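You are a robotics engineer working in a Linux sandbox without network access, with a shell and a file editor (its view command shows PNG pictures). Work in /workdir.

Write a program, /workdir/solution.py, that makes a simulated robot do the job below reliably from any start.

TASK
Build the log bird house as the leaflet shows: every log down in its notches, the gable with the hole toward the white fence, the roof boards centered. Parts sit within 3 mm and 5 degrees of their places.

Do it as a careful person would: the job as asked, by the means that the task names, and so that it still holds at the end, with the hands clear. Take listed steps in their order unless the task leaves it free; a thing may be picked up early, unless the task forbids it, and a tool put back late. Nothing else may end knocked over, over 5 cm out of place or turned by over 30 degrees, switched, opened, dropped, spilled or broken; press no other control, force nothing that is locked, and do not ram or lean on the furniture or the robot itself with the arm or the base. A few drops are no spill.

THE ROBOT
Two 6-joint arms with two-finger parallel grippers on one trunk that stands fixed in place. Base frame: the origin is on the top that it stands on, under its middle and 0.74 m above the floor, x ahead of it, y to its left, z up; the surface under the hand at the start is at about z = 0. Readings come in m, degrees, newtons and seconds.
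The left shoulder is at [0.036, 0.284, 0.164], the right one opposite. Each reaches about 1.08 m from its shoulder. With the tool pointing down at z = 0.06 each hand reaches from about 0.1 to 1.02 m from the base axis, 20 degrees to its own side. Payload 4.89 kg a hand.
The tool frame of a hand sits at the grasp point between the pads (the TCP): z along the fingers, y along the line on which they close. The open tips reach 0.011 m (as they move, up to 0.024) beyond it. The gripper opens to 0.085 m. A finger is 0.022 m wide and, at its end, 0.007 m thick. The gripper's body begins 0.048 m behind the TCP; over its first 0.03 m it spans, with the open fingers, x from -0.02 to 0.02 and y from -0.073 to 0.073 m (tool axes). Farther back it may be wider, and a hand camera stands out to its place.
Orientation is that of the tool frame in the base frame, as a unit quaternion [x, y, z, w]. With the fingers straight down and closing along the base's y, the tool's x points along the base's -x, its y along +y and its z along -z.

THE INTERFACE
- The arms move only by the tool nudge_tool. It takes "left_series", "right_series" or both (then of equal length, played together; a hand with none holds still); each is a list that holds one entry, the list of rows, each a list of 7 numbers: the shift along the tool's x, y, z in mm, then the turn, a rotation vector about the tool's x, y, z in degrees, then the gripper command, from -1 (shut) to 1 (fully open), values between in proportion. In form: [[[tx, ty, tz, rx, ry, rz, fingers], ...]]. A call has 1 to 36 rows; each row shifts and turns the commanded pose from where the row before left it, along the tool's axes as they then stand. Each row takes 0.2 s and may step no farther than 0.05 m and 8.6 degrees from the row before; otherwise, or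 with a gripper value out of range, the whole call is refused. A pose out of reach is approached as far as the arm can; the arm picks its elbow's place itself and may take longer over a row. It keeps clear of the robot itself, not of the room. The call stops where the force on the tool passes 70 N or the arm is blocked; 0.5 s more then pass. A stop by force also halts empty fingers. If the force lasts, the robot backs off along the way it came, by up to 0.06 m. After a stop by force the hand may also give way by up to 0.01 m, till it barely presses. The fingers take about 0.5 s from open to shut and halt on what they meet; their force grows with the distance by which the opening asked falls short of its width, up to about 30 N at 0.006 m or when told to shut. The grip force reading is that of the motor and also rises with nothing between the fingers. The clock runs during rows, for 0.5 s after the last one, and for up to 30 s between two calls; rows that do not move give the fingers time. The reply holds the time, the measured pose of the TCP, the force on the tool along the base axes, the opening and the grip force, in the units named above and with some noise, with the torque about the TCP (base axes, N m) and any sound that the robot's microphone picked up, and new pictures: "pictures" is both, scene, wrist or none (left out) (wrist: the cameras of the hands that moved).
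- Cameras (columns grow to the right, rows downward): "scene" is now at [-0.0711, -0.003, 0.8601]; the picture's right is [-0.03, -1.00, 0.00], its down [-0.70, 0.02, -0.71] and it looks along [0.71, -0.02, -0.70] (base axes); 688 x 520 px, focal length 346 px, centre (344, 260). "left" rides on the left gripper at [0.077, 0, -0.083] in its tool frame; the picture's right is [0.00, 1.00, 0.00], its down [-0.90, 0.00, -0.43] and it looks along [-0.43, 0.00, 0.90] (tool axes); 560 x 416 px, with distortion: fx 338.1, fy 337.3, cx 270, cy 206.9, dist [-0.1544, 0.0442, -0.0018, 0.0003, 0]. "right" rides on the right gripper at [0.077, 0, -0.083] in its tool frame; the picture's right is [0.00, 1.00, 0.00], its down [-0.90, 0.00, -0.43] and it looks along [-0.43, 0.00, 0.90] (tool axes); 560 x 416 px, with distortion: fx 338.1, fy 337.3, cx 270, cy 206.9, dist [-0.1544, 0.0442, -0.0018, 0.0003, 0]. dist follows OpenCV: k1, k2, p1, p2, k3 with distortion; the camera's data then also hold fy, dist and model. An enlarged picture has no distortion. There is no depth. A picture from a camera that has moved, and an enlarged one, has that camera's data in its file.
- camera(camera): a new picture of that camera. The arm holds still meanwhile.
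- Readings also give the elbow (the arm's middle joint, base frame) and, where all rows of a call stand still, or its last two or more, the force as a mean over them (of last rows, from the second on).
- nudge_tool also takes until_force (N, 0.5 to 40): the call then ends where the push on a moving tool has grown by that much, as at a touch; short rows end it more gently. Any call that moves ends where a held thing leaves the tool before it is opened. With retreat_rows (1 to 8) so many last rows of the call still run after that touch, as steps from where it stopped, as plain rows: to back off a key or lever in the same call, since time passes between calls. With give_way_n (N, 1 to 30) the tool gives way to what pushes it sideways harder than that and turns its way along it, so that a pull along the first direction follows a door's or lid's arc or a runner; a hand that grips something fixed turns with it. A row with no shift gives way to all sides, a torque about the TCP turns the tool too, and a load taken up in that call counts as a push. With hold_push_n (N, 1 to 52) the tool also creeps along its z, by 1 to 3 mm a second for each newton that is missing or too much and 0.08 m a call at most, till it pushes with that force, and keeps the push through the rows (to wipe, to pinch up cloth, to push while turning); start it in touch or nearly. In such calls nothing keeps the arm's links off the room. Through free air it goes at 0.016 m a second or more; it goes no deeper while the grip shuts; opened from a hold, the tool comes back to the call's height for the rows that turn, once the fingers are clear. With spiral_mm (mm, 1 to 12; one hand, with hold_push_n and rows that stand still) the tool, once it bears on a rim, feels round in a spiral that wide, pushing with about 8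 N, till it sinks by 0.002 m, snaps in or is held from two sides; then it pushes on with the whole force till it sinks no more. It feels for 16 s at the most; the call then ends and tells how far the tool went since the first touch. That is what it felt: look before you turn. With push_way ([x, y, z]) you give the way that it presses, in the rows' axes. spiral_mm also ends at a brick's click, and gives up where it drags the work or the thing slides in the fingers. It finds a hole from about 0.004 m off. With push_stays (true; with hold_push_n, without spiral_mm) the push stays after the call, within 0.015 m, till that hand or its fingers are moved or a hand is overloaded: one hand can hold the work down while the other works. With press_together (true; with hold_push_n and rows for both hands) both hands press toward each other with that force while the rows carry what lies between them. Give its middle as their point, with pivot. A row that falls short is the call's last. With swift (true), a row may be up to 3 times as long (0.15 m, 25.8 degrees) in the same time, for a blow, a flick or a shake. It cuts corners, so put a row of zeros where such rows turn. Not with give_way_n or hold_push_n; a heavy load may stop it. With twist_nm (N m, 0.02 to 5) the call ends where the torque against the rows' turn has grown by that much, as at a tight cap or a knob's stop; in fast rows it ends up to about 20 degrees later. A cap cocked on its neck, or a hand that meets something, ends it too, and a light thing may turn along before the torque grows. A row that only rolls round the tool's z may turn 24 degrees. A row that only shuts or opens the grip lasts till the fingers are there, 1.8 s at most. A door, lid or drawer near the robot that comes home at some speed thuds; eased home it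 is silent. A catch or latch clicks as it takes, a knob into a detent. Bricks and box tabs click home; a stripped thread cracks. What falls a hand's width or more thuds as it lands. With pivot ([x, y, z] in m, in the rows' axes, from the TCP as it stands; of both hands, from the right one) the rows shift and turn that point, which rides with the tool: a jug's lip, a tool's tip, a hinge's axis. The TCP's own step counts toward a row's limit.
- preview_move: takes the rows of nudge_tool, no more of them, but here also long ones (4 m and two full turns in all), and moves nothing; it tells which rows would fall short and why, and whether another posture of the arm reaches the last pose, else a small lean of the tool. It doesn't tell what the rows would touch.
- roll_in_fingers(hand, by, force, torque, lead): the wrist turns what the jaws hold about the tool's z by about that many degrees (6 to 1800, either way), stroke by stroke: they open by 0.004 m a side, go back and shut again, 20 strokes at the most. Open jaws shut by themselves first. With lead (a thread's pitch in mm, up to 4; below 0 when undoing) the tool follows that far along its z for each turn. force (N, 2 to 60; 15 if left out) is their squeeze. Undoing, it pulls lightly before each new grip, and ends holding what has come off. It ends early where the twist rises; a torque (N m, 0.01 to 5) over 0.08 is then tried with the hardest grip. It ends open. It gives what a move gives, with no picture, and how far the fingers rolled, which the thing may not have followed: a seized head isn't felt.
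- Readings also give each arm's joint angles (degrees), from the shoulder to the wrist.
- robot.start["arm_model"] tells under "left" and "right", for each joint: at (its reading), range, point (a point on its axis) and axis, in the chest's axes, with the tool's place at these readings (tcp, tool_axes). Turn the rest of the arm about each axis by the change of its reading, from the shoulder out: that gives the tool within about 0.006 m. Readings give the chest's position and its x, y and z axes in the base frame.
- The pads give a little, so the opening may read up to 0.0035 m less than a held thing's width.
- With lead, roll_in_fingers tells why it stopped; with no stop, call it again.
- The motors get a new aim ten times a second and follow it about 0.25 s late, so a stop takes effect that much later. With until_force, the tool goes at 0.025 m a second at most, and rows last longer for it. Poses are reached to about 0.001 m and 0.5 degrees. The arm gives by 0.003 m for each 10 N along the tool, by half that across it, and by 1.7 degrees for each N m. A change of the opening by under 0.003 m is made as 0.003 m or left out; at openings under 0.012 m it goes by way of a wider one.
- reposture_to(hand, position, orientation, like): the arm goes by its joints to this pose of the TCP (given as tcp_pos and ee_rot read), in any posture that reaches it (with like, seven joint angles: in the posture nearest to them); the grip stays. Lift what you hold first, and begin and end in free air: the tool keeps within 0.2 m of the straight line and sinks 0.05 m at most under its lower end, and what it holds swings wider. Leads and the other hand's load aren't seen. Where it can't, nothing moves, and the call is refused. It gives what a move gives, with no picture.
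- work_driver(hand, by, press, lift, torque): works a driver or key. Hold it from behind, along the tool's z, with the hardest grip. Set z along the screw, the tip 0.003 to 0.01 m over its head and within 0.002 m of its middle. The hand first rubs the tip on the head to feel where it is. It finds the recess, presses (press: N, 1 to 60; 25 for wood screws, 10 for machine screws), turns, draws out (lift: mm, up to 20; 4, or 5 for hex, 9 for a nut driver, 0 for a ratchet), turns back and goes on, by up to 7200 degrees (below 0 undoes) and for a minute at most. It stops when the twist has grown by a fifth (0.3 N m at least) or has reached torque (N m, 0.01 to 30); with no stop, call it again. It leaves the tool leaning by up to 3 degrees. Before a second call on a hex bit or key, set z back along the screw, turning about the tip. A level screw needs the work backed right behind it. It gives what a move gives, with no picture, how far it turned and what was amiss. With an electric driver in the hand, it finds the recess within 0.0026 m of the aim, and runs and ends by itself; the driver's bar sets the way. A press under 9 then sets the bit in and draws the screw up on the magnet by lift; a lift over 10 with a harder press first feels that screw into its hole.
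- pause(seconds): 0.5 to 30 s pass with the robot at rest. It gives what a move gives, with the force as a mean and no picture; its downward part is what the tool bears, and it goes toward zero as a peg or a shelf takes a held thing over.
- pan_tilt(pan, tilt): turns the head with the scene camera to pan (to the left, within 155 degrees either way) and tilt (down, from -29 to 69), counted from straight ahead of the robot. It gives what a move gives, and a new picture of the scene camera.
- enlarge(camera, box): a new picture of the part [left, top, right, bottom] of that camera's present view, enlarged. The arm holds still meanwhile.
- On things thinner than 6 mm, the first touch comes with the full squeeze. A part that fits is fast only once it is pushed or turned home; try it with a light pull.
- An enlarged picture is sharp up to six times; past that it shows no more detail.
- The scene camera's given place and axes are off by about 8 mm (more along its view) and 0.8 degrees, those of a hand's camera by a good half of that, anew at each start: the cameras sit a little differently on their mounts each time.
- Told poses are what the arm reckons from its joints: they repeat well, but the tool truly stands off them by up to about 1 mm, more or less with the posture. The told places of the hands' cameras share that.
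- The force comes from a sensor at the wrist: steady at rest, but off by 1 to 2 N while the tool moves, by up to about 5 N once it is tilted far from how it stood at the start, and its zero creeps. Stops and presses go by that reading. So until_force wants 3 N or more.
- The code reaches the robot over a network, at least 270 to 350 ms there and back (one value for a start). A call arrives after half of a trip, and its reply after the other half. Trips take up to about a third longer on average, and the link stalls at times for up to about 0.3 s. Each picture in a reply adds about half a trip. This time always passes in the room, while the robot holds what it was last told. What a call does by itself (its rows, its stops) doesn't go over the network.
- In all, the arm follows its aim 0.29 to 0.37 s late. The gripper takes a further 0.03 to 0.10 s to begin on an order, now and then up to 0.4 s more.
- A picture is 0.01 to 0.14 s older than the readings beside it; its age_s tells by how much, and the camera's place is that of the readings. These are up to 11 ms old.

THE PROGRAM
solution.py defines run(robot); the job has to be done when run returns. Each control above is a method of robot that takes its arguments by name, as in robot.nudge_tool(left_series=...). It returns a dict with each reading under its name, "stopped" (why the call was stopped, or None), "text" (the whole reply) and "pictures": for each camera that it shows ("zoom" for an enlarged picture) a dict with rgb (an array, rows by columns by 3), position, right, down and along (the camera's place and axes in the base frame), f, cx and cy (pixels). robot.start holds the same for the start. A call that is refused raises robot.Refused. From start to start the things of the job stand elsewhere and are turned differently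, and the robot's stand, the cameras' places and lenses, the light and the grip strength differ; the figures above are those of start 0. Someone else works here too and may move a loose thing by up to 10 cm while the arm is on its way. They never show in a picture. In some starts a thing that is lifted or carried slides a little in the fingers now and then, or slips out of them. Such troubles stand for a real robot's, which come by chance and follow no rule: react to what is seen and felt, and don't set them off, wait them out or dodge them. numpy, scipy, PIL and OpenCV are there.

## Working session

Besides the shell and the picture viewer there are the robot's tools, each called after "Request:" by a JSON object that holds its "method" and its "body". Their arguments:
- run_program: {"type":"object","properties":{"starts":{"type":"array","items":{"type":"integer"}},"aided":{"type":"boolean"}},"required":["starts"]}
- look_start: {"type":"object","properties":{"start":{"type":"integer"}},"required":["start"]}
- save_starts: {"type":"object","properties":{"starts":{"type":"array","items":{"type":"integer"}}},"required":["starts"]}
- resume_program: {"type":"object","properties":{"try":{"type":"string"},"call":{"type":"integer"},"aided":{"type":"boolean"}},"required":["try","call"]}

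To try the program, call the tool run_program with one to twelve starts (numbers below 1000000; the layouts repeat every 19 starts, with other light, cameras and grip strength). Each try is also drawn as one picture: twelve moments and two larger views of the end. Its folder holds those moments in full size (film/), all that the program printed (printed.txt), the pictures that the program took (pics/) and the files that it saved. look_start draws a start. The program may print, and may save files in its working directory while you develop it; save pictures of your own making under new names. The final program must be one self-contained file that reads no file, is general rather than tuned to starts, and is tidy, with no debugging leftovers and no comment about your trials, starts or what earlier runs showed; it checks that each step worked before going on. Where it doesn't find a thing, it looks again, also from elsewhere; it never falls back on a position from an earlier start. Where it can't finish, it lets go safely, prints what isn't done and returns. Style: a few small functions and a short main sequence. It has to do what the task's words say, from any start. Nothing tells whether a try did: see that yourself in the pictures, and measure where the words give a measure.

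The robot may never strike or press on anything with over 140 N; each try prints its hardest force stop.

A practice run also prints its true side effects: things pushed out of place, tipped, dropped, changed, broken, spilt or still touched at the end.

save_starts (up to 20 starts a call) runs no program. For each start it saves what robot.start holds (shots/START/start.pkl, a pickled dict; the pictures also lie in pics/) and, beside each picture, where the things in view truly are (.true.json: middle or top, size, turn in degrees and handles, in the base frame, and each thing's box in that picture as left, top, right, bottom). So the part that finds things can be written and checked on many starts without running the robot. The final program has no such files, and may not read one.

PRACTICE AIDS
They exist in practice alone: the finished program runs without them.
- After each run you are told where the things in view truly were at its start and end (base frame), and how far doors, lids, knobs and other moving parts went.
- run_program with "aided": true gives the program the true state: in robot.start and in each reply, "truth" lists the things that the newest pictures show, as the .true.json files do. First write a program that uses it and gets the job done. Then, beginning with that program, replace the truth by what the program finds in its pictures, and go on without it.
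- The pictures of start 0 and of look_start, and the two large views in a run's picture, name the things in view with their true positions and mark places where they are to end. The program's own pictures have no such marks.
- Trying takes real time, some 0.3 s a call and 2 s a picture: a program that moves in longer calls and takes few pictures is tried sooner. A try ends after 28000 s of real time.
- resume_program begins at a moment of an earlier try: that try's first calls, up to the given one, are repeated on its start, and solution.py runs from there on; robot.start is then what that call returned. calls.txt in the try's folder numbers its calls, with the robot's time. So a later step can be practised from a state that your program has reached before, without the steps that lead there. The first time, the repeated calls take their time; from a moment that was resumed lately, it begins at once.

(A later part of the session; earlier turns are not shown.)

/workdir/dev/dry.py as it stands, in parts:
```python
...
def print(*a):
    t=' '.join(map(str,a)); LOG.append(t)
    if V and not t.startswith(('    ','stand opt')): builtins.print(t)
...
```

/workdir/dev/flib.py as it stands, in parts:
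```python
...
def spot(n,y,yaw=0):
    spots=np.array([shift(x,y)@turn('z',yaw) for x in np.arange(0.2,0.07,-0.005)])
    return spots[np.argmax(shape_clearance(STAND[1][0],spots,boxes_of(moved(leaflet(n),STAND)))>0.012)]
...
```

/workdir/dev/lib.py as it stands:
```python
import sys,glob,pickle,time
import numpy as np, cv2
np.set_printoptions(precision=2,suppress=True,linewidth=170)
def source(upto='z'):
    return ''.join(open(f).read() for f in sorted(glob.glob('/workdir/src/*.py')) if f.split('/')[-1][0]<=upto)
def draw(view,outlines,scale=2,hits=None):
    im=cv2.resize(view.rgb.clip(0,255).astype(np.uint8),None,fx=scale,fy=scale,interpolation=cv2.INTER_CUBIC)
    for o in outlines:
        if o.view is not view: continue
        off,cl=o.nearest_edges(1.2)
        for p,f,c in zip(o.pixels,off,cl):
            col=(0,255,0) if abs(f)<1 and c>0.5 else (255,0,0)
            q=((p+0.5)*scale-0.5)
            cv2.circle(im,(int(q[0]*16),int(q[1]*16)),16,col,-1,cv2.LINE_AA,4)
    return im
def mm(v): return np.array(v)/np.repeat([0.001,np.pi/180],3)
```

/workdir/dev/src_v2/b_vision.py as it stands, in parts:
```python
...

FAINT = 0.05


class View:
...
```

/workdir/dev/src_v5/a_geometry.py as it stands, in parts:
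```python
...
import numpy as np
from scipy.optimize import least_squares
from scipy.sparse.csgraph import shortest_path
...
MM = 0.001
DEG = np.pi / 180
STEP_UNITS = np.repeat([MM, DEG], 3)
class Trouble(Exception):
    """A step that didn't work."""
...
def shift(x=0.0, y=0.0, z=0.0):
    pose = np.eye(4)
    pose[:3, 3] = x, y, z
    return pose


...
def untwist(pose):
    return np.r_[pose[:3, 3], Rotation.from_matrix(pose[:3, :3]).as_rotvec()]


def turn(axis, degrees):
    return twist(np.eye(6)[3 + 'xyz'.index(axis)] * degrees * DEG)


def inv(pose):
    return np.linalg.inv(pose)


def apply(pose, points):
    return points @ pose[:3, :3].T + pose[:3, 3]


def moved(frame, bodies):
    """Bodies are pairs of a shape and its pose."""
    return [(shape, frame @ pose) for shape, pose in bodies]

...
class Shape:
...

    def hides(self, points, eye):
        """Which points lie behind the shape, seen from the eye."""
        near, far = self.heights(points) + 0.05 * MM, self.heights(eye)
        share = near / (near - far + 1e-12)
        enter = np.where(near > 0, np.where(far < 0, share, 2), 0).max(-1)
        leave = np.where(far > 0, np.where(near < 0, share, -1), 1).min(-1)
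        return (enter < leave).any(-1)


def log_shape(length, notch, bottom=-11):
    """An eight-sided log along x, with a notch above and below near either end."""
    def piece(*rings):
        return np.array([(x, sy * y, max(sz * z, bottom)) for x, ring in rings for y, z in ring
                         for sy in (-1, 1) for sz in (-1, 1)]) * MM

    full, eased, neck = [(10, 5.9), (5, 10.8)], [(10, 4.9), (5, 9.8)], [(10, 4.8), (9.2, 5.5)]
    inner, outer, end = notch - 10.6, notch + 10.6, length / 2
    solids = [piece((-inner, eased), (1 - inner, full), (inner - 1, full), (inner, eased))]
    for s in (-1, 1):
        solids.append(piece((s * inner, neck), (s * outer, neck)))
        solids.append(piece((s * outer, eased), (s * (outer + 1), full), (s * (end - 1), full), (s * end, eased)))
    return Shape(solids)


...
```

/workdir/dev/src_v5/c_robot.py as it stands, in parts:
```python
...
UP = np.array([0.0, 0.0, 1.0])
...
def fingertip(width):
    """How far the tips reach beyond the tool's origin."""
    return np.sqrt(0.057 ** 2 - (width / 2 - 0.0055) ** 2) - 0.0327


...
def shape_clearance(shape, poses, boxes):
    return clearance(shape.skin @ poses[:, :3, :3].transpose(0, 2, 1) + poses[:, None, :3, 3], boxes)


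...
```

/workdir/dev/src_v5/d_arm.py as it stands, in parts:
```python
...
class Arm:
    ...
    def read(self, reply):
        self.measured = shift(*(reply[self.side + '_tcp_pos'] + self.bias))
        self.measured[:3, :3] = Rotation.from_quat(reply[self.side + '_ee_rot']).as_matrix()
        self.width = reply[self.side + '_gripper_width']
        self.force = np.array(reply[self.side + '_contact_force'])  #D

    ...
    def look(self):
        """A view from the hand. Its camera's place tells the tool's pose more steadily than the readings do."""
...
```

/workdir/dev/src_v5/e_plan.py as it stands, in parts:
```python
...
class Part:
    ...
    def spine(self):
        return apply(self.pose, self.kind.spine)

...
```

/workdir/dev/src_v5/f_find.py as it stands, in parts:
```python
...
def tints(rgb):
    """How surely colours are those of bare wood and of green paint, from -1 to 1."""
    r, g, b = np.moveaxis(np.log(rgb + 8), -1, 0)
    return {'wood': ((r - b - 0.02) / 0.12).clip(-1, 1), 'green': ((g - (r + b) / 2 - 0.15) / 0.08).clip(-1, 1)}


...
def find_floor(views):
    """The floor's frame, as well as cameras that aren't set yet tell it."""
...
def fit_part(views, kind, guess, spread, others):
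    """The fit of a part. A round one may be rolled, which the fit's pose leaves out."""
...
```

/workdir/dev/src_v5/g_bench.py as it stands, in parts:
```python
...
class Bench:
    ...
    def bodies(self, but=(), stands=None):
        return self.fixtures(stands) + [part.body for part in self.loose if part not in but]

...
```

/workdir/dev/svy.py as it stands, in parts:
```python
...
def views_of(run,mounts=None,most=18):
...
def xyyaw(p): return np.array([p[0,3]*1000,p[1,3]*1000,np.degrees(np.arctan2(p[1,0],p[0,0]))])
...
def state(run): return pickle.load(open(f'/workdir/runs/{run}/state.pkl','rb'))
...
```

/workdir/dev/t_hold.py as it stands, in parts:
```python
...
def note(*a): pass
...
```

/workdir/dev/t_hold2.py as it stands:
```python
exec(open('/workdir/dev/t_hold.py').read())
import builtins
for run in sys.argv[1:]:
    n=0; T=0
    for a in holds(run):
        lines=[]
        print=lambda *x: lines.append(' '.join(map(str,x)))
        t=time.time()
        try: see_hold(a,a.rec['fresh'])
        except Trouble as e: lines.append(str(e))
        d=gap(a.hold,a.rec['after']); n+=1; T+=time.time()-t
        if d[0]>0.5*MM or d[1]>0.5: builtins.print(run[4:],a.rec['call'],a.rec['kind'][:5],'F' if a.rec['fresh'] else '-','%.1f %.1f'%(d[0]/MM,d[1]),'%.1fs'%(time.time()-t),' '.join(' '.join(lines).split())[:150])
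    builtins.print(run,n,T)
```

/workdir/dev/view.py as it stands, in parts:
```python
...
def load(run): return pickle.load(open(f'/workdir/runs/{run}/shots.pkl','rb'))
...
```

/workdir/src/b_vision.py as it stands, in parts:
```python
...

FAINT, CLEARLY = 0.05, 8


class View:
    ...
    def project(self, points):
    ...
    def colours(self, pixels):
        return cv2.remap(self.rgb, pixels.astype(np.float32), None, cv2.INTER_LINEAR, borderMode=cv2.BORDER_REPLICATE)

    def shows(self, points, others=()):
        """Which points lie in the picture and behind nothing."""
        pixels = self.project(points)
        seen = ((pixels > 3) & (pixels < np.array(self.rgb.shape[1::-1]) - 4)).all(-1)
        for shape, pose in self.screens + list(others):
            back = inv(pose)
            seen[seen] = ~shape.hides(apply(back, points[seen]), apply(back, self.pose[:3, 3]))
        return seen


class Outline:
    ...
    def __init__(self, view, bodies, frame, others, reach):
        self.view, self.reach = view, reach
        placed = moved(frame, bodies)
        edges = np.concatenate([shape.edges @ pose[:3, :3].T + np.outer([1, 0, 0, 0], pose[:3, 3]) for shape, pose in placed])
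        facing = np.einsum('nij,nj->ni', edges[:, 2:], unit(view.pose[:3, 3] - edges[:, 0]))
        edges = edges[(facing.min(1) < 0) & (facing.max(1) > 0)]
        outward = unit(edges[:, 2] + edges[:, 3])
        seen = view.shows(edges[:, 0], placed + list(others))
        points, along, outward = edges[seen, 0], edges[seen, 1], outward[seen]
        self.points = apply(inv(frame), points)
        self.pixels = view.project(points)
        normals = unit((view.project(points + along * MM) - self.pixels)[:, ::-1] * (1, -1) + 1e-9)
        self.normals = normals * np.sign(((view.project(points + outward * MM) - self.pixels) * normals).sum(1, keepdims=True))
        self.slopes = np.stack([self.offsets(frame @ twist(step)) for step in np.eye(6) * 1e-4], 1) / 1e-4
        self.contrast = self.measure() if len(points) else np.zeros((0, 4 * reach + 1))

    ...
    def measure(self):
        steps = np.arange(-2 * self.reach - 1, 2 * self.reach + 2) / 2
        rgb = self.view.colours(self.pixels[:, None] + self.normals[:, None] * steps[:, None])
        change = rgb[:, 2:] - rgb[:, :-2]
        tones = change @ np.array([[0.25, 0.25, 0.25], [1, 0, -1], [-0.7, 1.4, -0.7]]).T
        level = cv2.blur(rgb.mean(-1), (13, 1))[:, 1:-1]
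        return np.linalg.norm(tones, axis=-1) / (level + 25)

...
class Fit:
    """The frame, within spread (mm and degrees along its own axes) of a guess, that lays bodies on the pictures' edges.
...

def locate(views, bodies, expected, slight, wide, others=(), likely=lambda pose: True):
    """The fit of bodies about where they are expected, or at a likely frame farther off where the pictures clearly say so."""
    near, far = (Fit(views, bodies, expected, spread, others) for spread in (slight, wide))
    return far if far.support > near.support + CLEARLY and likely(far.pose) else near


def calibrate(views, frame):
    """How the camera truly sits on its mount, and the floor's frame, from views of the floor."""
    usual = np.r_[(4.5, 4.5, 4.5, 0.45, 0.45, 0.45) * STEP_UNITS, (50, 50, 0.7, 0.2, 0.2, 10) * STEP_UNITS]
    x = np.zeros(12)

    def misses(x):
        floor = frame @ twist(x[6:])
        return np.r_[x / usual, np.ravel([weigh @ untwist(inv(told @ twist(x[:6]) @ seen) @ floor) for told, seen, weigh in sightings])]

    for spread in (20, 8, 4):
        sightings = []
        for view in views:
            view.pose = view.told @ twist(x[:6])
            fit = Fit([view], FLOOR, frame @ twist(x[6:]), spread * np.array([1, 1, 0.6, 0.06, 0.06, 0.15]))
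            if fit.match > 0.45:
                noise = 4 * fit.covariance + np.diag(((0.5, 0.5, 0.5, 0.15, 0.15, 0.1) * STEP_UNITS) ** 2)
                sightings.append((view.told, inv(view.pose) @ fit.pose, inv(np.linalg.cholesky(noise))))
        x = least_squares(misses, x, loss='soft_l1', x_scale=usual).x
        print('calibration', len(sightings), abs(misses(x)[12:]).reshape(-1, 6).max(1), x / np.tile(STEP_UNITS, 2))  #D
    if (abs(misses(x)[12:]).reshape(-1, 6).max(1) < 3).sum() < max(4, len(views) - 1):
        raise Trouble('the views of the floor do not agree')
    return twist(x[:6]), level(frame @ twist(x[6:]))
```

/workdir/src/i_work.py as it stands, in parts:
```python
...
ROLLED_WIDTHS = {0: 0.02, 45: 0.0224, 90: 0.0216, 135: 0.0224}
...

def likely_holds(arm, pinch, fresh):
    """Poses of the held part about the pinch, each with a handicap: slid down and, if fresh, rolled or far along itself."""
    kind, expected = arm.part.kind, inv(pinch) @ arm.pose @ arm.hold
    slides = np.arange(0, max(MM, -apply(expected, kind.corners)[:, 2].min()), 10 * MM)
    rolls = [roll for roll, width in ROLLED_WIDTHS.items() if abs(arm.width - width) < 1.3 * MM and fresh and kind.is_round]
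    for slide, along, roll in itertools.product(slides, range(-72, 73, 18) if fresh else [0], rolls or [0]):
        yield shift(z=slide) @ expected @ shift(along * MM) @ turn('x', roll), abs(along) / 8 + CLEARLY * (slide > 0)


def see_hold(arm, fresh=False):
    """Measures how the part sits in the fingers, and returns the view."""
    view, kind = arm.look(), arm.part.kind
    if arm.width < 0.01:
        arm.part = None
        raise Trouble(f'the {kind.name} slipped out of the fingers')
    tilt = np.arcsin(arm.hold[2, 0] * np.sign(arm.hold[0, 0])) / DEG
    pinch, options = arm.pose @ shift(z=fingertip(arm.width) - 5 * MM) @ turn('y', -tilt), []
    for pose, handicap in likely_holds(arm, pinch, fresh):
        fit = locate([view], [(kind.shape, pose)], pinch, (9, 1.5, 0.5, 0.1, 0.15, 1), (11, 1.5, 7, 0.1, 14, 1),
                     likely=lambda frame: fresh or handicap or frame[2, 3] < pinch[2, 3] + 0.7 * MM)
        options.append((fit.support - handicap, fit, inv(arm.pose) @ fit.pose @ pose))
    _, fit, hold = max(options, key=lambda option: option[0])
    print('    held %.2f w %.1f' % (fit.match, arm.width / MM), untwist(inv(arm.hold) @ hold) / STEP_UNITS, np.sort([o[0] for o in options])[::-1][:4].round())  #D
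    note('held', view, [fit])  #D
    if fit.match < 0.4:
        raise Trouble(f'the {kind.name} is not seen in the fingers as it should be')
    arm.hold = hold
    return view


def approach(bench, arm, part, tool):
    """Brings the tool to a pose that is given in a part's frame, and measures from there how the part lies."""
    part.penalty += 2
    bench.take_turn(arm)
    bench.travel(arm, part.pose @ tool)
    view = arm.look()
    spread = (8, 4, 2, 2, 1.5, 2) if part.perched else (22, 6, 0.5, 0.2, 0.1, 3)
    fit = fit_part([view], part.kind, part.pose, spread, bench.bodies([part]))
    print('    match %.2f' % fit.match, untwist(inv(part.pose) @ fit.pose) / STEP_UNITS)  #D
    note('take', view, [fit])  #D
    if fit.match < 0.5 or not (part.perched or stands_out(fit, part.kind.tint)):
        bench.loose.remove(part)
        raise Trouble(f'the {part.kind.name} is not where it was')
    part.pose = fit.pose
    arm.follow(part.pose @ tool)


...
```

View /workdir/v/a.png

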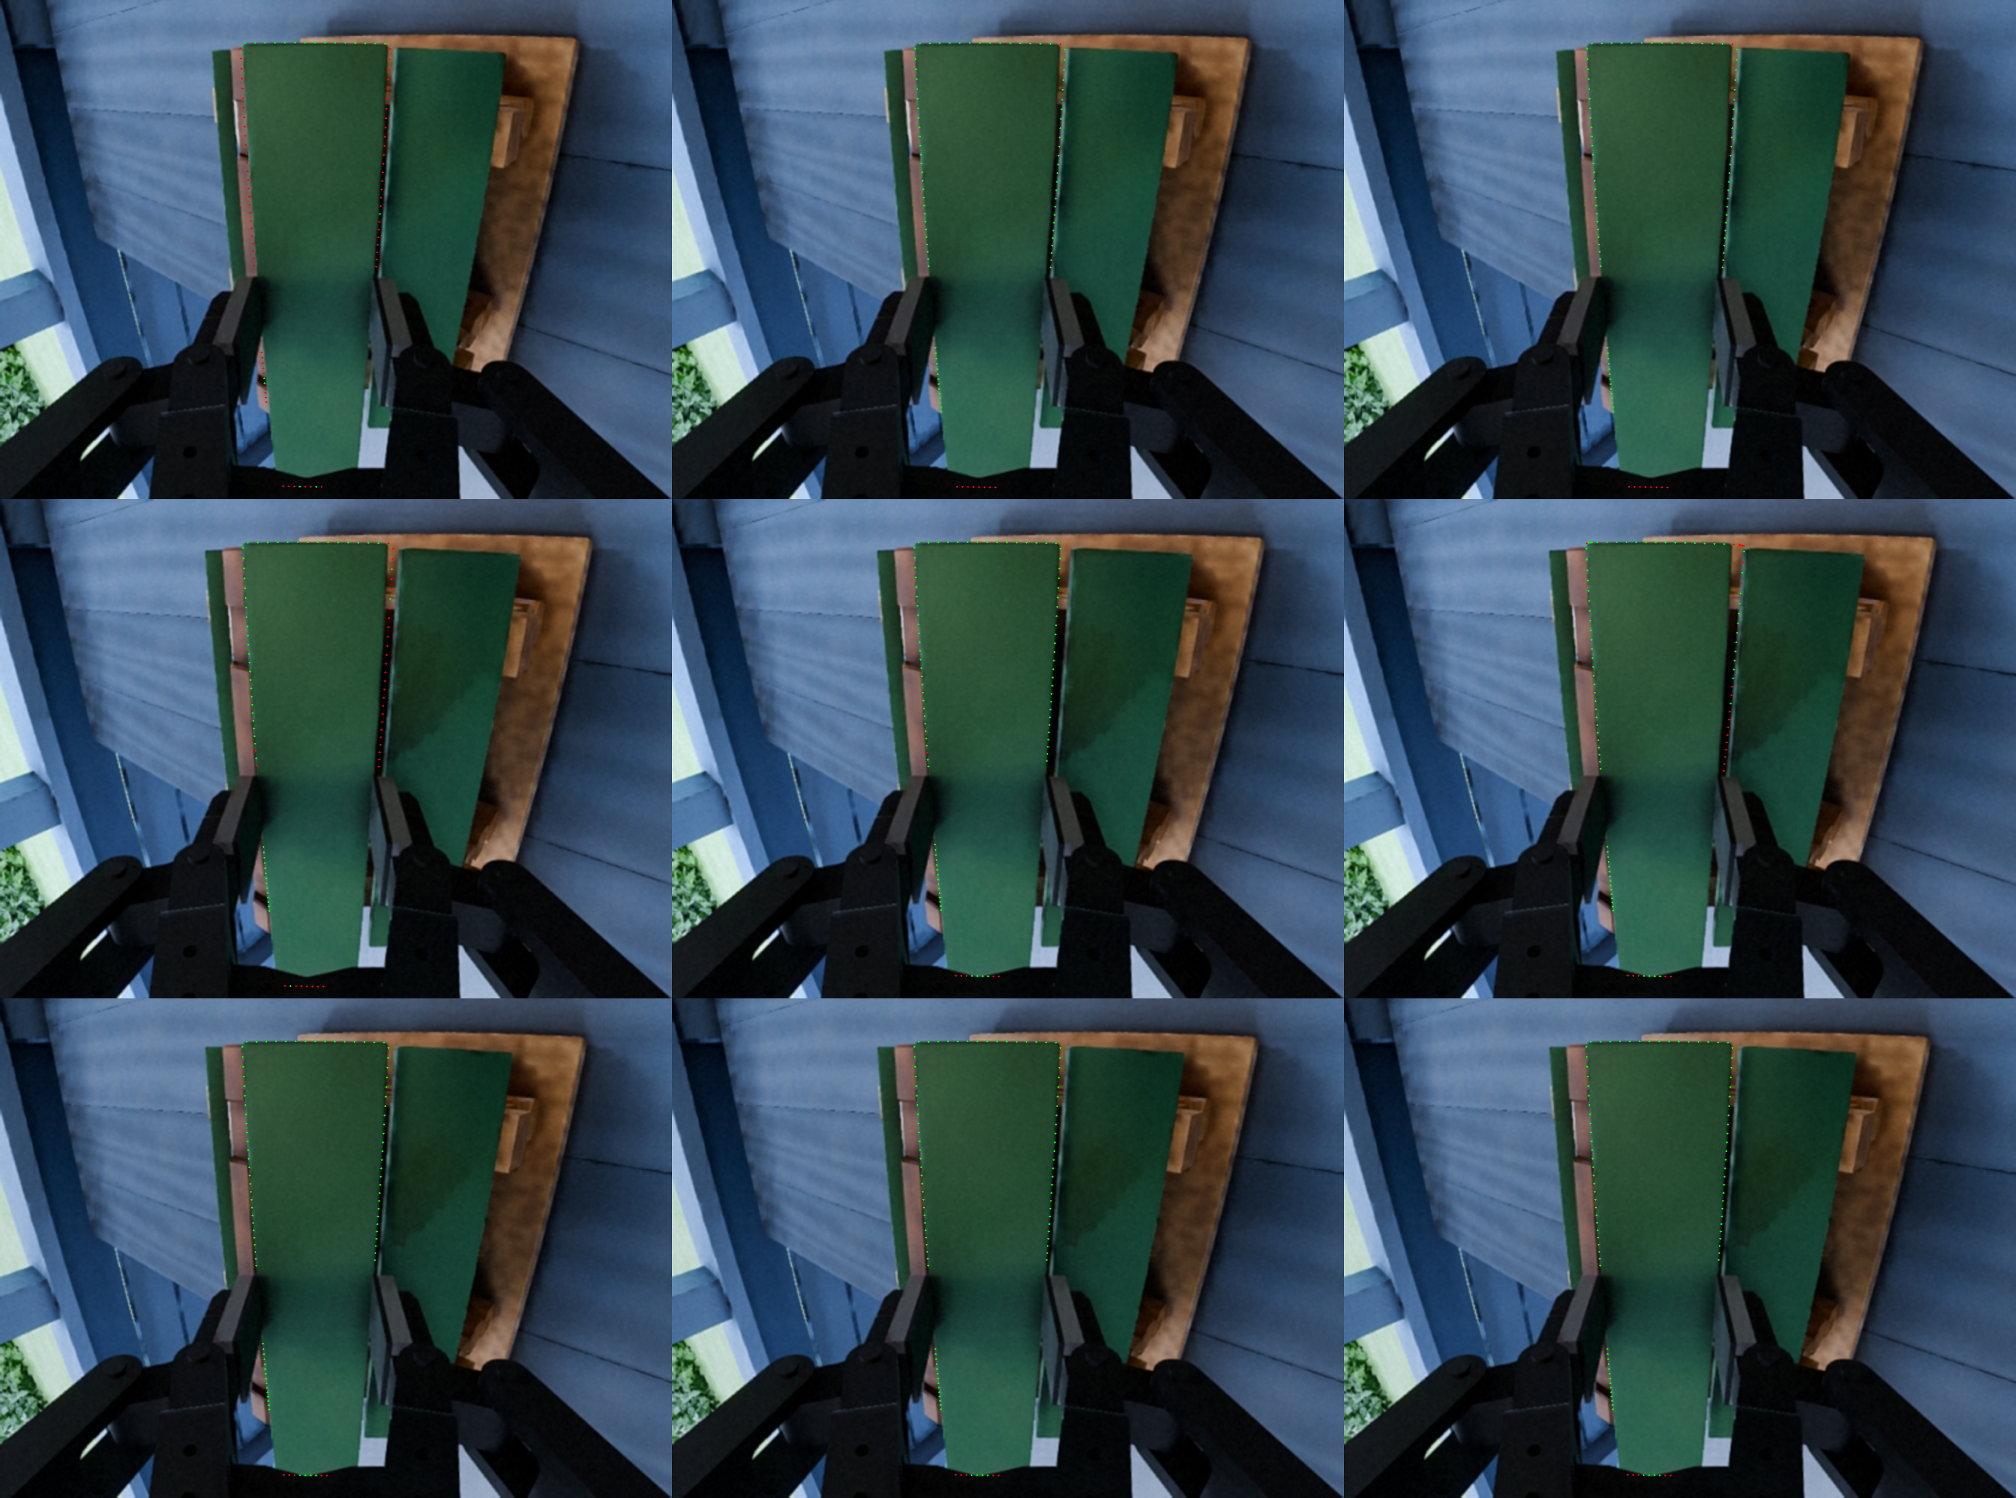

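```bash
cd /workdir; python3 - <<'EOF'
p='/workdir/src/i_work.py'; s=open(p).read()
s=s.replace("slides = np.arange(0, max(MM, -apply(expected, kind.corners)[:, 2].min()), 10 * MM)","slides = np.arange(0, max(MM, -apply(expected, kind.corners)[:, 2].min()), 4 * MM)")
s=s.replace("abs(along) / 8 + CLEARLY * (slide > 0)","abs(along) / 8 + 5 * (slide > 0)")
s=s.replace("shift(z=fingertip(arm.width) - 5 * MM) @ turn('y', -tilt)","shift(z=fingertip(arm.width)) @ turn('y', -tilt)")
s=s.replace("(9, 1.5, 0.5, 0.1, 0.15, 1), (11, 1.5, 7, 0.1, 14, 1),","(9, 1.5, 2.5 if handicap else 0.5, 0.1, 0.15, 1), (11, 1.5, 5, 0.1, 14, 1),")
open(p,'w').write(s)
EOF
python3 dev/t_hold2.py 018_start33 018_start23 017_start11 > v/h1.txt & python3 dev/t_hold2.py 018_start22 018_start37 018_start20 > v/h2.txt; wait; cat v/h1.txt v/h2.txt
```

```text
start33 294 short F 80.9 0.2 3.7s held 0.89 w 20.1 [ 0.22 0.01 -6.96 -0. 0.12 0.13] [53. 48. 48. 48.]
start33 298 short - 12.7 0.1 0.3s held 0.66 w 20.1 [10.01 1.03 -7.79 -0. 0. 0.27] [ 5. 2. 2. -2.]
start33 307 short - 13.6 0.1 0.3s held 0.62 w 20.1 [10.79 0.93 -8.31 -0. 0. 0.12] [ 3. 2. 1. -4.]
start33 309 short - 13.5 0.1 0.3s held 0.61 w 20.1 [10.67 0.86 -8.21 -0. 0. 0.03] [ 2. 2. 1. -1.]
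start33 651 roof  - 0.6 0.2 0.2s held 0.90 w 38.1 [-0.13 -0.06 0.41 0. 0.04 -0.08] [38. 32.]
018_start33 74 91.2178156375885
start23 437 roof  - 0.8 0.8 0.2s held 0.89 w 38.0 [-0.11 -0.74 -3.22 0. 0.01 0.04] [30. 23.]
018_start23 59 82.2285783290863
start11 459 long  - 1.2 2.4 0.3s held 0.66 w 20.0 [ 0.88 0.17 -1.16 0.02 2.42 -0.04] [11. 11. 10. 6.]
start11 461 long  - 1.2 2.8 0.4s held 0.63 w 20.0 [ 0.3 -0.08 -1.11 0.02 2.85 -0.11] [8. 8. 7. 4.]
start11 474 gable F 1.2 0.3 9.7s held 0.86 w 20.0 [ 0.3 0.21 -1.75 -0.02 -0.3 0.09] [52. 52. 46. 43.]
start11 527 gable F 0.1 0.6 1.5s held 0.84 w 60.8 [-0.55 0.01 -0.49 0.02 -0.02 0.06] [46. 41. 19. -4.]
start11 555 long  - 2.0 0.2 0.1s held 0.67 w 20.0 [ 1.43 -0.17 1.49 0. 0.02 -0.12] [11. 8. -0. -4.]
start11 557 long  - 1.8 1.2 0.1s held 0.73 w 20.0 [ 0.6 -0.12 0.38 0. 1.28 -0.11] [21. 16. 1. -5.]
017_start11 60 97.64200758934021
start22 335 gable F 40.3 0.3 8.2s held 0.89 w 19.9 [ 0.9 0.14 -26.83 0.01 -0.04 0.02] [61. 61. 61. 50.]
start22 479 roof  F 1.2 0.2 1.0s held 0.89 w 37.9 [ 0.7 0.09 -2.22 0. 0. 0. ] [36. 33. 18. 15.]
018_start22 62 87.60837650299072
start37 313 short - 1.1 0.3 0.3s held 0.89 w 19.9 [ 1.95 -0.26 1.25 -0. -0.36 -0.08] [43. 36. 34. 1.]
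start37 409 long  - 1.2 0.1 0.5s held 0.70 w 19.9 [-0.99 0.01 0.66 -0. -0.02 0.01] [ 22. 9. 8. -20.]
018_start37 65 96.62151312828064
start20 273 long  - 0.7 0.0 0.5s held 0.67 w 20.0 [ 0.55 0.14 0.09 -0. -0. 0.1 ] [16. 15. 4. -3.]
018_start20 57 81.62975120544434
```

```bash
cd /workdir; python3 - <<'EOF'
p='/workdir/src/i_work.py'; s=open(p).read()
old=s[s.index('def likely_holds('):s.index('def approach(')]
new='''def likely_holds(arm, pinch, fresh):
    """Guesses at the held part's pose about the pinch, each with its spread and a handicap.

    The part may have slid down or pivoted; in a fresh hold it may also be rolled, or held far along itself.
    """
    kind, expected = arm.part.kind, inv(pinch) @ arm.pose @ arm.hold
    slides = np.arange(3 * MM, max(4 * MM, -apply(expected, kind.corners)[:, 2].min()), 5 * MM)
    rolls = [roll for roll, width in ROLLED_WIDTHS.items() if abs(arm.width - width) < 1.3 * MM and fresh and kind.is_round]
    for along, roll in itertools.product(range(-72, 73, 18) if fresh else [0], rolls or [0]):
        pose = expected @ shift(along * MM) @ turn('x', roll)
        yield pose, (9, 1.5, 0.5, 0.1, 0.15, 1), abs(along) / 8
        for slide, pivot in itertools.product(slides, (0.15, 14)):
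            yield shift(z=slide) @ pose, (9, 1.5, 2.5, 0.1, pivot, 1), abs(along) / 8 + 6 + pivot / 4


def see_hold(arm, fresh=False):
    """Measures how the part sits in the fingers, and returns the view."""
    view, kind = arm.look(), arm.part.kind
    if arm.width < 0.01:
        arm.part = None
        raise Trouble(f'the {kind.name} slipped out of the fingers')
    tilt = np.arcsin(arm.hold[2, 0] * np.sign(arm.hold[0, 0])) / DEG
    pinch, options = arm.pose @ shift(z=fingertip(arm.width)) @ turn('y', -tilt), []
    for pose, spread, handicap in likely_holds(arm, pinch, fresh):
        fit = Fit([view], [(kind.shape, pose)], pinch, spread)
        options.append((fit.support - handicap, fit, inv(arm.pose) @ fit.pose @ pose))
    _, fit, hold = max(options, key=lambda option: option[0])
    print('    held %.2f w %.1f' % (fit.match, arm.width / MM), untwist(inv(arm.hold) @ hold) / STEP_UNITS, np.sort([o[0] for o in options])[::-1][:4].round())  #D
    note('held', view, [fit])  #D
    if fit.match < 0.4:
        raise Trouble(f'the {kind.name} is not seen in the fingers as it should be')
    arm.hold = hold
    return view


'''
s=s.replace(old,new)
open(p,'w').write(s)
EOF
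python3 dev/t_hold2.py 018_start33 018_start23 017_start11 > v/h1.txt & python3 dev/t_hold2.py 018_start22 018_start37 018_start20 > v/h2.txt; wait; cat v/h1.txt v/h2.txt
```

```text
start33 294 short F 80.9 0.2 3.9s held 0.90 w 20.1 [ 0.28 0.01 -7.16 -0. 0.01 0.13] [49. 47. 47. 47.]
start33 298 short - 12.7 0.1 0.4s held 0.66 w 20.1 [10.01 1.03 -7.79 -0. 0. 0.27] [ 4. 2. -1. -3.]
start33 577 long  - 1.0 0.1 0.7s held 0.88 w 20.1 [ 2.28 0.21 1.65 0. -0.05 0.47] [36. 35. 8. -8.]
start33 651 roof  - 0.6 0.2 0.2s held 0.90 w 38.1 [-0.13 -0.06 0.41 0. 0.04 -0.08] [38. 31. 28.]
018_start33 74 100.31797766685486
start23 437 roof  - 0.8 0.8 0.1s held 0.89 w 38.0 [-0.12 -0.74 -3.25 0. 0.01 0.04] [29. 28. 12.]
018_start23 59 83.35928893089294
start11 474 gable F 1.2 0.3 6.3s held 0.86 w 20.0 [ 0.32 0.22 -1.79 -0.02 -0.32 0.09] [47. 46. 46. 42.]
start11 527 gable F 0.1 0.6 1.2s held 0.84 w 60.8 [-0.55 0.01 -0.49 0.02 -0.02 0.06] [46. 40. 37. 5.]
start11 557 long  - 2.3 0.1 0.2s held 0.60 w 20.0 [ 0.03 -0.02 0.08 0. 0.01 -0.02] [9. 3. 2. 0.]
017_start11 60 80.26216292381287
start22 335 gable F 40.3 0.4 8.0s held 0.89 w 19.9 [ 0.93 0.14 -26.87 0.01 -0.05 0.03] [60. 60. 60. 56.]
start22 479 roof  F 1.2 0.1 0.8s held 0.89 w 37.9 [ 0.7 0.09 -2.2 0. 0. -0. ] [35. 33. 32. 15.]
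018_start22 62 88.51289534568787
start37 409 long  - 1.2 0.1 0.4s held 0.70 w 19.9 [-0.99 0.01 0.66 -0. -0.02 0.01] [22. 12. 7. -5.]
start37 594 roof  - 3.7 3.8 0.1s held 0.97 w 38.1 [ 0.28 -0.12 -3.96 0.01 -3.73 0.02] [43. 22. 19.]
start37 596 roof  - 3.1 3.6 0.1s held 0.97 w 38.1 [-0. -0.39 -3.48 0.04 -3.55 0.53] [43. 21. 20.]
start37 598 roof  - 2.8 3.5 0.1s held 0.97 w 38.1 [-0.07 0.41 -3.1 -0.03 -3.47 -0.61] [43. 22. 21.]
018_start37 65 94.69585990905762
start20 273 long  - 0.7 0.0 0.3s held 0.67 w 20.0 [ 0.55 0.14 0.09 -0. -0. 0.1 ] [16. 14. 10. -8.]
018_start20 57 68.31952834129333
```

```bash
cd /workdir; for r in 017_start11 017_start3 018_start19 018_start20 018_start22 018_start23 018_start33 018_start37; do echo == $r; grep -n "^Looking" runs/$r/out.txt | cut -c1-110 | head -12; done; sed -n 1,60p runs/018_start19/out.txt | cut -c1-170; ls runs/018_start19 | head -30
```

```text
== 017_start11
260:Looking again: the long log slipped out of the fingers.
266:Looking again: the long log is not where it was.
273:Looking again: the long log is not where it was.
280:Looking again: the long log is not where it was.
286:Looking again: the long log is not where it was.
293:Looking again: the long log is not where it was.
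300:Looking again: the long log is not where it was.
307:Looking again: the long log is not where it was.
314:Looking again: the long log is not where it was.
354:Looking again: the right arm did not get through (stopped in row 11 (right hand): the held thing left the 
392:Looking again: the gable is not seen in the fingers as it should be.
468:Looking again: the ridge log does not go down.
== 017_start3
429:Looking again: no roof board can be reached.
432:Looking again: no roof board can be reached.
== 018_start19
29:Looking again: the house is not seen where it should be.
44:Looking again: the house is not seen where it should be.
59:Looking again: the house is not seen where it should be.
74:Looking again: the house is not seen where it should be.
89:Looking again: the house is not seen where it should be.
104:Looking again: the house is not seen where it should be.
119:Looking again: the house is not seen where it should be.
134:Looking again: the house is not seen where it should be.
150:Looking again: the house is not seen where it should be.
166:Looking again: the house is not seen where it should be.
181:Looking again: the house is not seen where it should be.
197:Looking again: the house is not seen where it should be.
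== 018_start20
20:Looking again: the short log is not where it was.
== 018_start22
67:Looking again: the long log slipped out of the fingers.
95:Looking again: the long log slipped out of the fingers.
289:Looking again: the gable is not seen in the fingers as it should be.
== 018_start23
== 018_start33
90:Looking again: the long log slipped out of the fingers.
101:Looking again: the right hand missed its part.
109:Looking again: the right hand missed its part.
117:Looking again: the right hand missed its part.
125:Looking again: the right hand missed its part.
202:Looking again: the short log in layer 2 does not go down.
336:Looking again: the right arm did not get through (stopped in row 7 (right hand): the held thing left the t
438:Looking again: the long log slipped out of the fingers.
539:Looking again: the roof board slipped out of the fingers.
== 018_start37
130:Looking again: the right arm did not get through (stopped in row 8 (right hand): the held thing left the t
210:Looking again: the right hand missed its part.
322:Looking again: the gable slipped out of the fingers.
420:Looking again: the roof board slipped out of the fingers.
stands []
stands anew [(array([53.5, 31.3, -0.1]), np.float64(0.52)), (array([ 556.2,   56.1, -171.7]), np.float64(0.65))]
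calibration 6 [0.93 0.49 0.5  1.08 0.53 0.84] [-0.68  4.43  0.07 -0.03 -0.    0.04]
left mount [-1.3  -0.43  6.12  0.27  0.64  0.17] [806.7  28.    2.8]
calibration 6 [0.77 0.38 0.52 0.45 0.53 1.47] [ 0.16  1.37  0.13 -0.04 -0.04  0.02]
right mount [ 3.01 -0.58 -0.42  0.57  0.05  0.26] [806.8  29.4   2.8]
stands [(array([60.6, 26.2,  0.1]), np.float64(0.85)), (array([ 561.5,   57.1, -171.5]), np.float64(0.78))]
rail [  -0.  -634.3    0. ] 0.8248794389786062
loose 8 19 s [ 685. -481.    5.] 0.88 | l [ 907. -118.   -2.] 0.88 | s [ 719. -273.   -9.] 0.85 | r [876. 379.   4.] 0.94 | s [ 710. -107.   -6.] 0.86 | l [ 926. -175.   
gable [654.3 205.5  79. ] 0.8652170192018669 ring 0.15274775
gable [730.7 284.  -78.3] 0.9050832110467504 ring 0.43032092
  near long log [ 907.1 -117.5   -1.7] 6.0
  near short log [ 710.2 -106.9   -6. ] 0.9
  near gable [655.  205.3  78.9] 0.0
  near long log [835.3 161.6   4.1] 16.8
  near gable [731.1 283.7 -78.4] 0.0
short log in layer 1 call 66
  cost 2.6 
  take left short log [ 710.2 -106.9   -6. ] +20/+16 lean 0
    match 0.90 [-0.33  0.38  0.65 -0.01  0.    0.02]
    width 20.0 None
      guesses [22. 21. 24. 28. 32. 48. 30. 30. 13.  3. -1.]
      locate 40 36 [-0.38  0.14  0.7   0.   -0.18  0.2 ]
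    held 0.86 w 20.0 [0.5  0.13 0.02 0.   0.02 0.17]
  put left short log in layer 1 [-60.   0.  33.]
      locate 26 22 [-0.16 -0.04 -0.01  0.    0.62 -0.07]
    held 0.74 w 20.0 [-0.05 -0.03 -0.19  0.    0.02 -0.09]
    house 0.19 [806.4  23.5   1. ] [-0.52 -0.01  0.01]
Looking again: the house is not seen where it should be.
  set down [620.  -0.  90.]
loose 3 20 g [655. 206.  79.] 0.93 | s [620.  -1. -90.] 0.84 | l [836. 163.   4.] 0.77 | s [ 687. -408.  -21.] 0.86 | s [ 685. -480.    5.] 0.89 | s [ 721. -194.   21.] 0
short log in layer 1 call 87
  cost 2.2 
  take right short log [ 719.  -272.8   -8.9] +20/+16 lean 0
    match 0.83 [-0.46  0.44  0.59 -0.   -0.   -0.01]
    width 20.0 None
      guesses [24. 18. 26. 31. 29. 49. 24. 25. 12. -1. -2.]
      locate 41 37 [-0.19  0.14  0.6   0.    0.48  0.05]
    held 0.85 w 20.0 [-0.2   0.12  0.28  0.    0.04  0.08]
  put right short log in layer 1 [-60.   0.  33.]
      locate 19 19 [-0.08  0.17 -0.32 -0.   -0.16  0.01]
    held 0.66 w 20.0 [-0.05  0.18 -0.15  0.   -0.01 -0.01]
    house 0.17 [804.6  23.1   1. ] [ 0.33 -0.   -0.01]
Looking again: the house is not seen where it should be.
  set down [ 650. -280.    0.]
loose 4 19 s [ 721. -194.   21.] 0.86 | s [620.  -1. -90.] 0.83 | l [ 907. -118.   -2.] 0.76 | s [ 685. -480.    5.] 0.82 | s [ 687. -408.  -21.] 0.81 | s [ 652. -281.   
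short log in layer 1 call 111
  cost 2.2 
  take right short log [ 651.5 -281.2    0. ] +20/+16 lean 0
    match 0.84 [-0.3   0.69  0.52 -0.   -0.    0.04]
    width 20.0 None
      guesses [23. 23. 23. 28. 29. 39. 25. 24.  6.  2. -2.]
      locate 31 33 [-0.96  0.2   0.21  0.   -0.43  0.01]
    held 0.76 w 20.0 [-0.28  0.17 -0.13  0.    0.01 -0.03]
  put right short log in layer 1 [-60.   0.  33.]
      locate 19 21 [ 0.09  0.14 -0.63  0.   -0.35  0.05]
    held 0.66 w 20.0 [ 0.17  0.15 -0.39  0.   -0.03  0.02]
    house 0.17 [803.6  25.3   1.1] [-0.34  0.    0.  ]
Looking again: the house is not seen where it should be.
  set down [ 650. -280.    0.]
calls.txt
film
film.png
log.pkl
n000_take.jpg
n001_held.jpg
n002_held.jpg
n003_house.jpg
n004_take.jpg
n005_held.jpg
n006_held.jpg
n007_house.jpg
n008_take.jpg
n009_held.jpg
n010_held.jpg
n011_house.jpg
n012_take.jpg
n013_held.jpg
n014_held.jpg
n015_house.jpg
n016_take.jpg
n017_held.jpg
n018_held.jpg
n019_house.jpg
n020_take.jpg
n021_held.jpg
n022_held.jpg
n023_house.jpg
n024_take.jpg
n025_held.jpg
```

```bash
cd /workdir; cat > /tmp/t.py <<'EOF'
exec(open('/workdir/dev/svy.py').read())
S=state('018_start19')
V=[v for v in views_of('018_start19',S['mounts'],most=40) if 75<v.call<88]
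print([v.call for v in V], xyyaw(S['floor']))
t=time.time(); f=find_floor(V); print(xyyaw(f),time.time()-t)
EOF
python3 /tmp/t.py; sed -n 14,24p runs/018_start20/out.txt | cut -c1-600; python3 - <<'EOF'
import pickle,numpy as np
S=pickle.load(open('/workdir/runs/018_start20/state.pkl','rb'))
for n,p,*_ in S['loose']:
    if n[0]=='s': print(n,(p[:2,3]*1000).round(),np.degrees(np.arctan2(p[1,0],p[0,0])).round())
EOF
```

```text
[76, 82, 85, 87] [806.77  28.71   2.82]
[855.49  44.93   0.95] 1.1080191135406494
  near short log [ 663.  -102.8   -4.7] 0.0
  near long log [834.5 166.4   8.7] 7.6
short log in layer 1 call 72
  cost 4.3 
  take right short log [ 641.8 -486.4   -6.9] +20/+45 lean 0
    match 0.20 [ 5.05 -7.14 -0.04 -0.   -0.    3.2 ]
Looking again: the short log is not where it was.
loose 2 19 s [ 690. -229.    1.] 0.87 | s [ 714. -274.   -0.] 0.87 | s [ 662. -103.   -5.] 0.86 | s [ 696. -176.  -11.] 0.85 | s [ 676. -377.    7.] 0.83 | l [ 799. -317.    2.] 0.83 | l [ 887. -365.    6.] 0.90 | s [ 579. -511.   -8.] 0.86
short log in layer 1 call 79
  cost 4.3 
  take right short log [ 578.6 -510.7   -8. ] +20/+45 lean 0
short log [ 697. -176.] -11.0
short log [ 677. -377.] 7.0
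short log [ 691. -230.] 1.0
short log [ 715. -274.] -0.0
short log [ 663. -103.] -5.0
short log [ 642. -486.] -7.0
```

```bash
cd /workdir
python3 - <<'EOF'
def sub(path, old, new):
    p='/workdir/src/'+path; s=open(p).read(); assert s.count(old)==1,(path,old,s.count(old)); open(p,'w').write(s.replace(old,new))
def between(path,a,b,new):
    p='/workdir/src/'+path; s=open(p).read(); i=s.index(a); j=s.index(b,i) if b else len(s); open(p,'w').write(s[:i]+new+s[j:])

sub('a_geometry.py','from scipy.optimize','from scipy.ndimage import maximum_filter, minimum_filter\nfrom scipy.optimize')
between('a_geometry.py','    def hides(','def log_shape','''    def cover(self, points, eye):
        """The share of the way from each point to the eye at which the shape ends; zero where it isn't in the way."""
        near, far = self.heights(points) + 0.05 * MM, self.heights(eye)
        share = near / (near - far + 1e-12)
        enter = np.where(near > 0, np.where(far < 0, share, 2), 0).max(-1)
        leave = np.where(far > 0, np.where(near < 0, share, -1), 1).min(-1)
        return (leave * (enter < leave)).max(-1)


def edges_of(bodies):
    return np.concatenate([shape.edges @ pose[:3, :3].T + np.outer([1, 0, 0, 0], pose[:3, 3]) for shape, pose in bodies])


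''')
sub('a_geometry.py','''    return points @ pose[:3, :3].T + pose[:3, 3]
''','''    return points @ pose[:3, :3].T + pose[:3, 3]


def apply_each(poses, points):
    return points @ poses[:, :3, :3].transpose(0, 2, 1) + poses[:, None, :3, 3]
''')
sub('c_robot.py','shape.skin @ poses[:, :3, :3].transpose(0, 2, 1) + poses[:, None, :3, 3]','apply_each(poses, shape.skin)')
sub('b_vision.py','seen[seen] = ~shape.hides(apply(back, points[seen]), apply(back, self.pose[:3, 3]))','seen[seen] = shape.cover(apply(back, points[seen]), apply(back, self.pose[:3, 3])) <= 0')
sub('b_vision.py',"edges = np.concatenate([shape.edges @ pose[:3, :3].T + np.outer([1, 0, 0, 0], pose[:3, 3]) for shape, pose in placed])","edges = edges_of(placed)")
sub('b_vision.py',"FAINT, CLEARLY = 0.05, 8\n","FAINT = 0.05\nTONES = np.array([[0.25, 0.25, 0.25], [1, 0, -1], [-0.7, 1.4, -0.7]], np.float32).T\n")
sub('b_vision.py','''        change = rgb[:, 2:] - rgb[:, :-2]
        tones = change @ np.array([[0.25, 0.25, 0.25], [1, 0, -1], [-0.7, 1.4, -0.7]]).T
''','''        tones = (rgb[:, 2:] - rgb[:, :-2]) @ TONES
''')
between('b_vision.py','def locate(','def calibrate(','')

open('/workdir/src/f_find.py','a').write('''

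# ---------------------------------------------------------------- finding a part that has fallen onto other things

def resting_poses(kind, spot, known):
    """Batches of the poses in which a part can come to rest around a spot, on the table or on the known bodies."""
    step, reach, margin = 4 * MM, 40, 25
    offsets, count = np.arange(-reach - margin, reach + margin) * step, 2 * reach
    cells = np.stack(np.meshgrid(spot[0] + offsets, spot[1] + offsets, [0], indexing='ij'), -1)[:, :, 0]
    heights = 1000 * np.max([shape.cover(apply(inv(pose), cells), apply(inv(pose), 1000 * UP)) for shape, pose in known], 0)
    points = kind.shape.edges[:, 0]
    centred = shift(*-points.mean(0))
    points = points[np.unique((points / (8 * MM)).round(), axis=0, return_index=True)[1]]
    pitches, rolls = range(-55, 56, 5), [0] if kind.is_round else range(-48, 49, 12)
    for rest in (shift(*-rest[:3, 3]) @ rest @ centred for rest in kind.rests):
        underside = points[apply(rest, points)[:, 2] < 0]
        tilts = np.array([turn('y', pitch) @ turn('x', roll) @ rest for pitch in pitches for roll in rolls])
        for turns in (turn('z', yaw) @ tilts for yaw in range(0, 180, 4)):
            lifts = np.zeros((len(turns), count, count), np.float32)
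            for lift, under in zip(lifts, apply_each(turns, underside)):
                for (i, j), z in zip((under[:, :2] / step + margin + 0.5).astype(int).tolist(), under[:, 2].tolist()):
                    np.maximum(lift, heights[i:i + count, j:j + count] - z, out=lift)
            lowest = minimum_filter(lifts.reshape(len(pitches), len(rolls), -1), (3, 3, 1)).reshape(lifts.shape)
            k, i, j = np.nonzero(lifts == lowest)
            poses = turns[k]
            poses[:, :3, 3] += cells[i + margin, j + margin] + np.outer(lifts[k, i, j], UP)
            yield rest, poses


def edge_cells(view, points, ends):
    """The direction (one of eight), row and column of short edges in a picture."""
    pixels = view.project(points)
    across, down = np.moveaxis(view.project(ends) - pixels, -1, 0)
    columns, rows = np.moveaxis(pixels.round().astype(int).clip(0, np.array(view.rgb.shape[1::-1]) - 1), -1, 0)
    return (np.arctan2(down, across) * 8 / np.pi).round().astype(int) % 8, rows, columns


def new_edges(view, known):
    """For each of eight directions, how clearly a picture shows edges that aren't those of the known bodies."""
    down, across = np.gradient(view.rgb @ TONES, axis=(0, 1))
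    contrast = np.array([np.linalg.norm(down * np.cos(a) - across * np.sin(a), axis=-1) for a in np.arange(8) * np.pi / 8])
    contrast = (contrast - np.roll(contrast, 4, 0)).clip(0) / (cv2.blur(view.rgb.mean(-1), (7, 7)) + 25)
    edges, old = edges_of(known), np.zeros(contrast.shape, bool)
    edges = edges[view.shows(edges[:, 0], known)]
    old[edge_cells(view, edges[:, 0], edges[:, 0] + edges[:, 1] * MM)] = True
    contrast[maximum_filter(old, (3, 5, 5), mode='wrap')] = 0
    return maximum_filter(contrast / (contrast + 2 * FAINT), (1, 5, 5))


def stray_guesses(views, kind, spot, known):
    """The resting poses that lay a part's upper edges on the most new edges, the best first."""
    maps, scored = [new_edges(view, known) for view in views], []
    for rest, poses in resting_poses(kind, spot, known):
        tint = np.mean([tints(view.colours(view.project(apply_each(poses, kind.spine[::2])).transpose(1, 0, 2)))[kind.tint] for view in views], (0, 1))
        poses, upward = poses[tint > 0.5], kind.shape.edges[:, 2:] @ rest[2, :3]
        rim = kind.shape.edges[(upward.max(1) > 0.1) & (upward.min(1) < 0.1)][::5]
        points, ends = apply_each(poses, rim[:, 0]), apply_each(poses, rim[:, 0] + rim[:, 1] * MM)
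        scored.append((sum(edges[edge_cells(view, points, ends)].mean(1) for view, edges in zip(views, maps)), poses))
    scores, poses = (np.concatenate(column) for column in zip(*scored))
    while scores.max(initial=0) > 0:
        best = poses[scores.argmax()]
        print('      guess %.2f' % (scores.max() / len(views)), untwist(best) / STEP_UNITS)  #D
        yield best
        scores[(np.linalg.norm(poses[:, :3, 3] - best[:3, 3], axis=1) < 0.012) & (abs(poses[:, :3, 0] @ best[:3, 0]) > 0.99)] = 0


def find_stray(views, kind, spot, known):
    """The best fit of a part that lies anyhow around a spot; None if nothing there has its colour."""
    guesses = itertools.islice(stray_guesses(views, kind, spot, known), 12)
    fits = [fit_part(views, kind, guess, (10, 5, 5, 8, 4, 4), known) for guess in guesses]
    print('      fits', [(round(fit.support), round(float(fit.match), 2)) for fit in fits])  #D
    return max(fits, key=lambda fit: fit.support, default=None)
''')
EOF
grep -n "hides\|locate(\|CLEARLY" -r src dev/*.py | cut -c1-140; grep -n -A8 "drag" runs/018_start22/out.txt | cut -c1-200 | head -30
```

```text
src/i_work.py:171:    fit = locate([view], [(shape, shift())], seat, (1.2, 1.2, 0.4, 0.3, 0.2, 0.7), (8, 8, 8, 3, 6, 3), bench.fixtures())
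426:  drag right roof board [1006.4   22.   -81.5] [ -13.52 -119.24    0.  ] [ 0.45  0.45 -0.77]
427-stand options [8.76 8.76 9.93 9.93]
428-stand options [11.85 11.85 11.85 11.85]
429-stands [(array([127.6, 126.7,  -0.3]), np.float64(0.78)), (array([ 534.9,  217.4, -179.9]), np.float64(0.87))]
430-    match 0.96 [ 2.43 -2.27 -0.04  0.    0.   -0.03]
431-  [call 517 t=1310.0] stopped in row 7 (right hand): the force on the tool changed by as much as was asked; the commanded pose now lies on the row's line, as far along as the tool got
432-    touch [-0.33  0.13  0.92] [ 0.  -1.4  0.9]
433:    dragged [-0.1  0.1  2.7]
434-loose 1 1 r [ 992. -100.  -82.] 0.95
435-upper roof board call 521
436-  none 
437:  drag right roof board [991.5 -99.8 -81.6] [  5.88 -39.57   0.  ] [ 0.3   0.17 -0.94]
438-    match 0.94 [ 0.08 -0.95 -0.21  0.    0.   -0.  ]
439-  [call 526 t=1329.3] stopped in row 6 (right hand): the force on the tool changed by as much as was asked; the commanded pose now lies on the row's line, as far along as the tool got
440-    touch [-0.2  -0.11  0.29] [-0.2 -0.8  0.8]
441:    dragged [0.6 1.  2.3]
442-loose 1 1 r [ 997. -139.  -82.] 0.75
443-upper roof board call 530
444-  none 
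445:  drag right roof board [ 997.3 -138.6  -81.9] [-198.02  -28.1     0.  ] [ 0.3   0.17 -0.94]
446-    match 0.93 [ 0.1  -1.53 -0.2  -0.    0.    0.37]
447-  [call 535 t=1348.0] stopped in row 7 (right hand): the force on the tool changed by as much as was asked; the commanded pose now lies on the row's line, as far along as the tool got
448-    touch [ 0.14 -0.45  0.3 ] [ 0.3 -0.8  0.3]
449:    dragged [ 1.8 -0.5  3.2]
450-loose 2 1 r [ 825. -167.   79.] 0.94
451-upper roof board call 541
452-  cost 0.1 
453-  take right roof board [ 825.4 -167.4   78.7] -10/+0 lean 0
454-    match 0.96 [-0.35  0.31  0.53  0.   -0.02 -0.03]
455-    width 37.9 None
```

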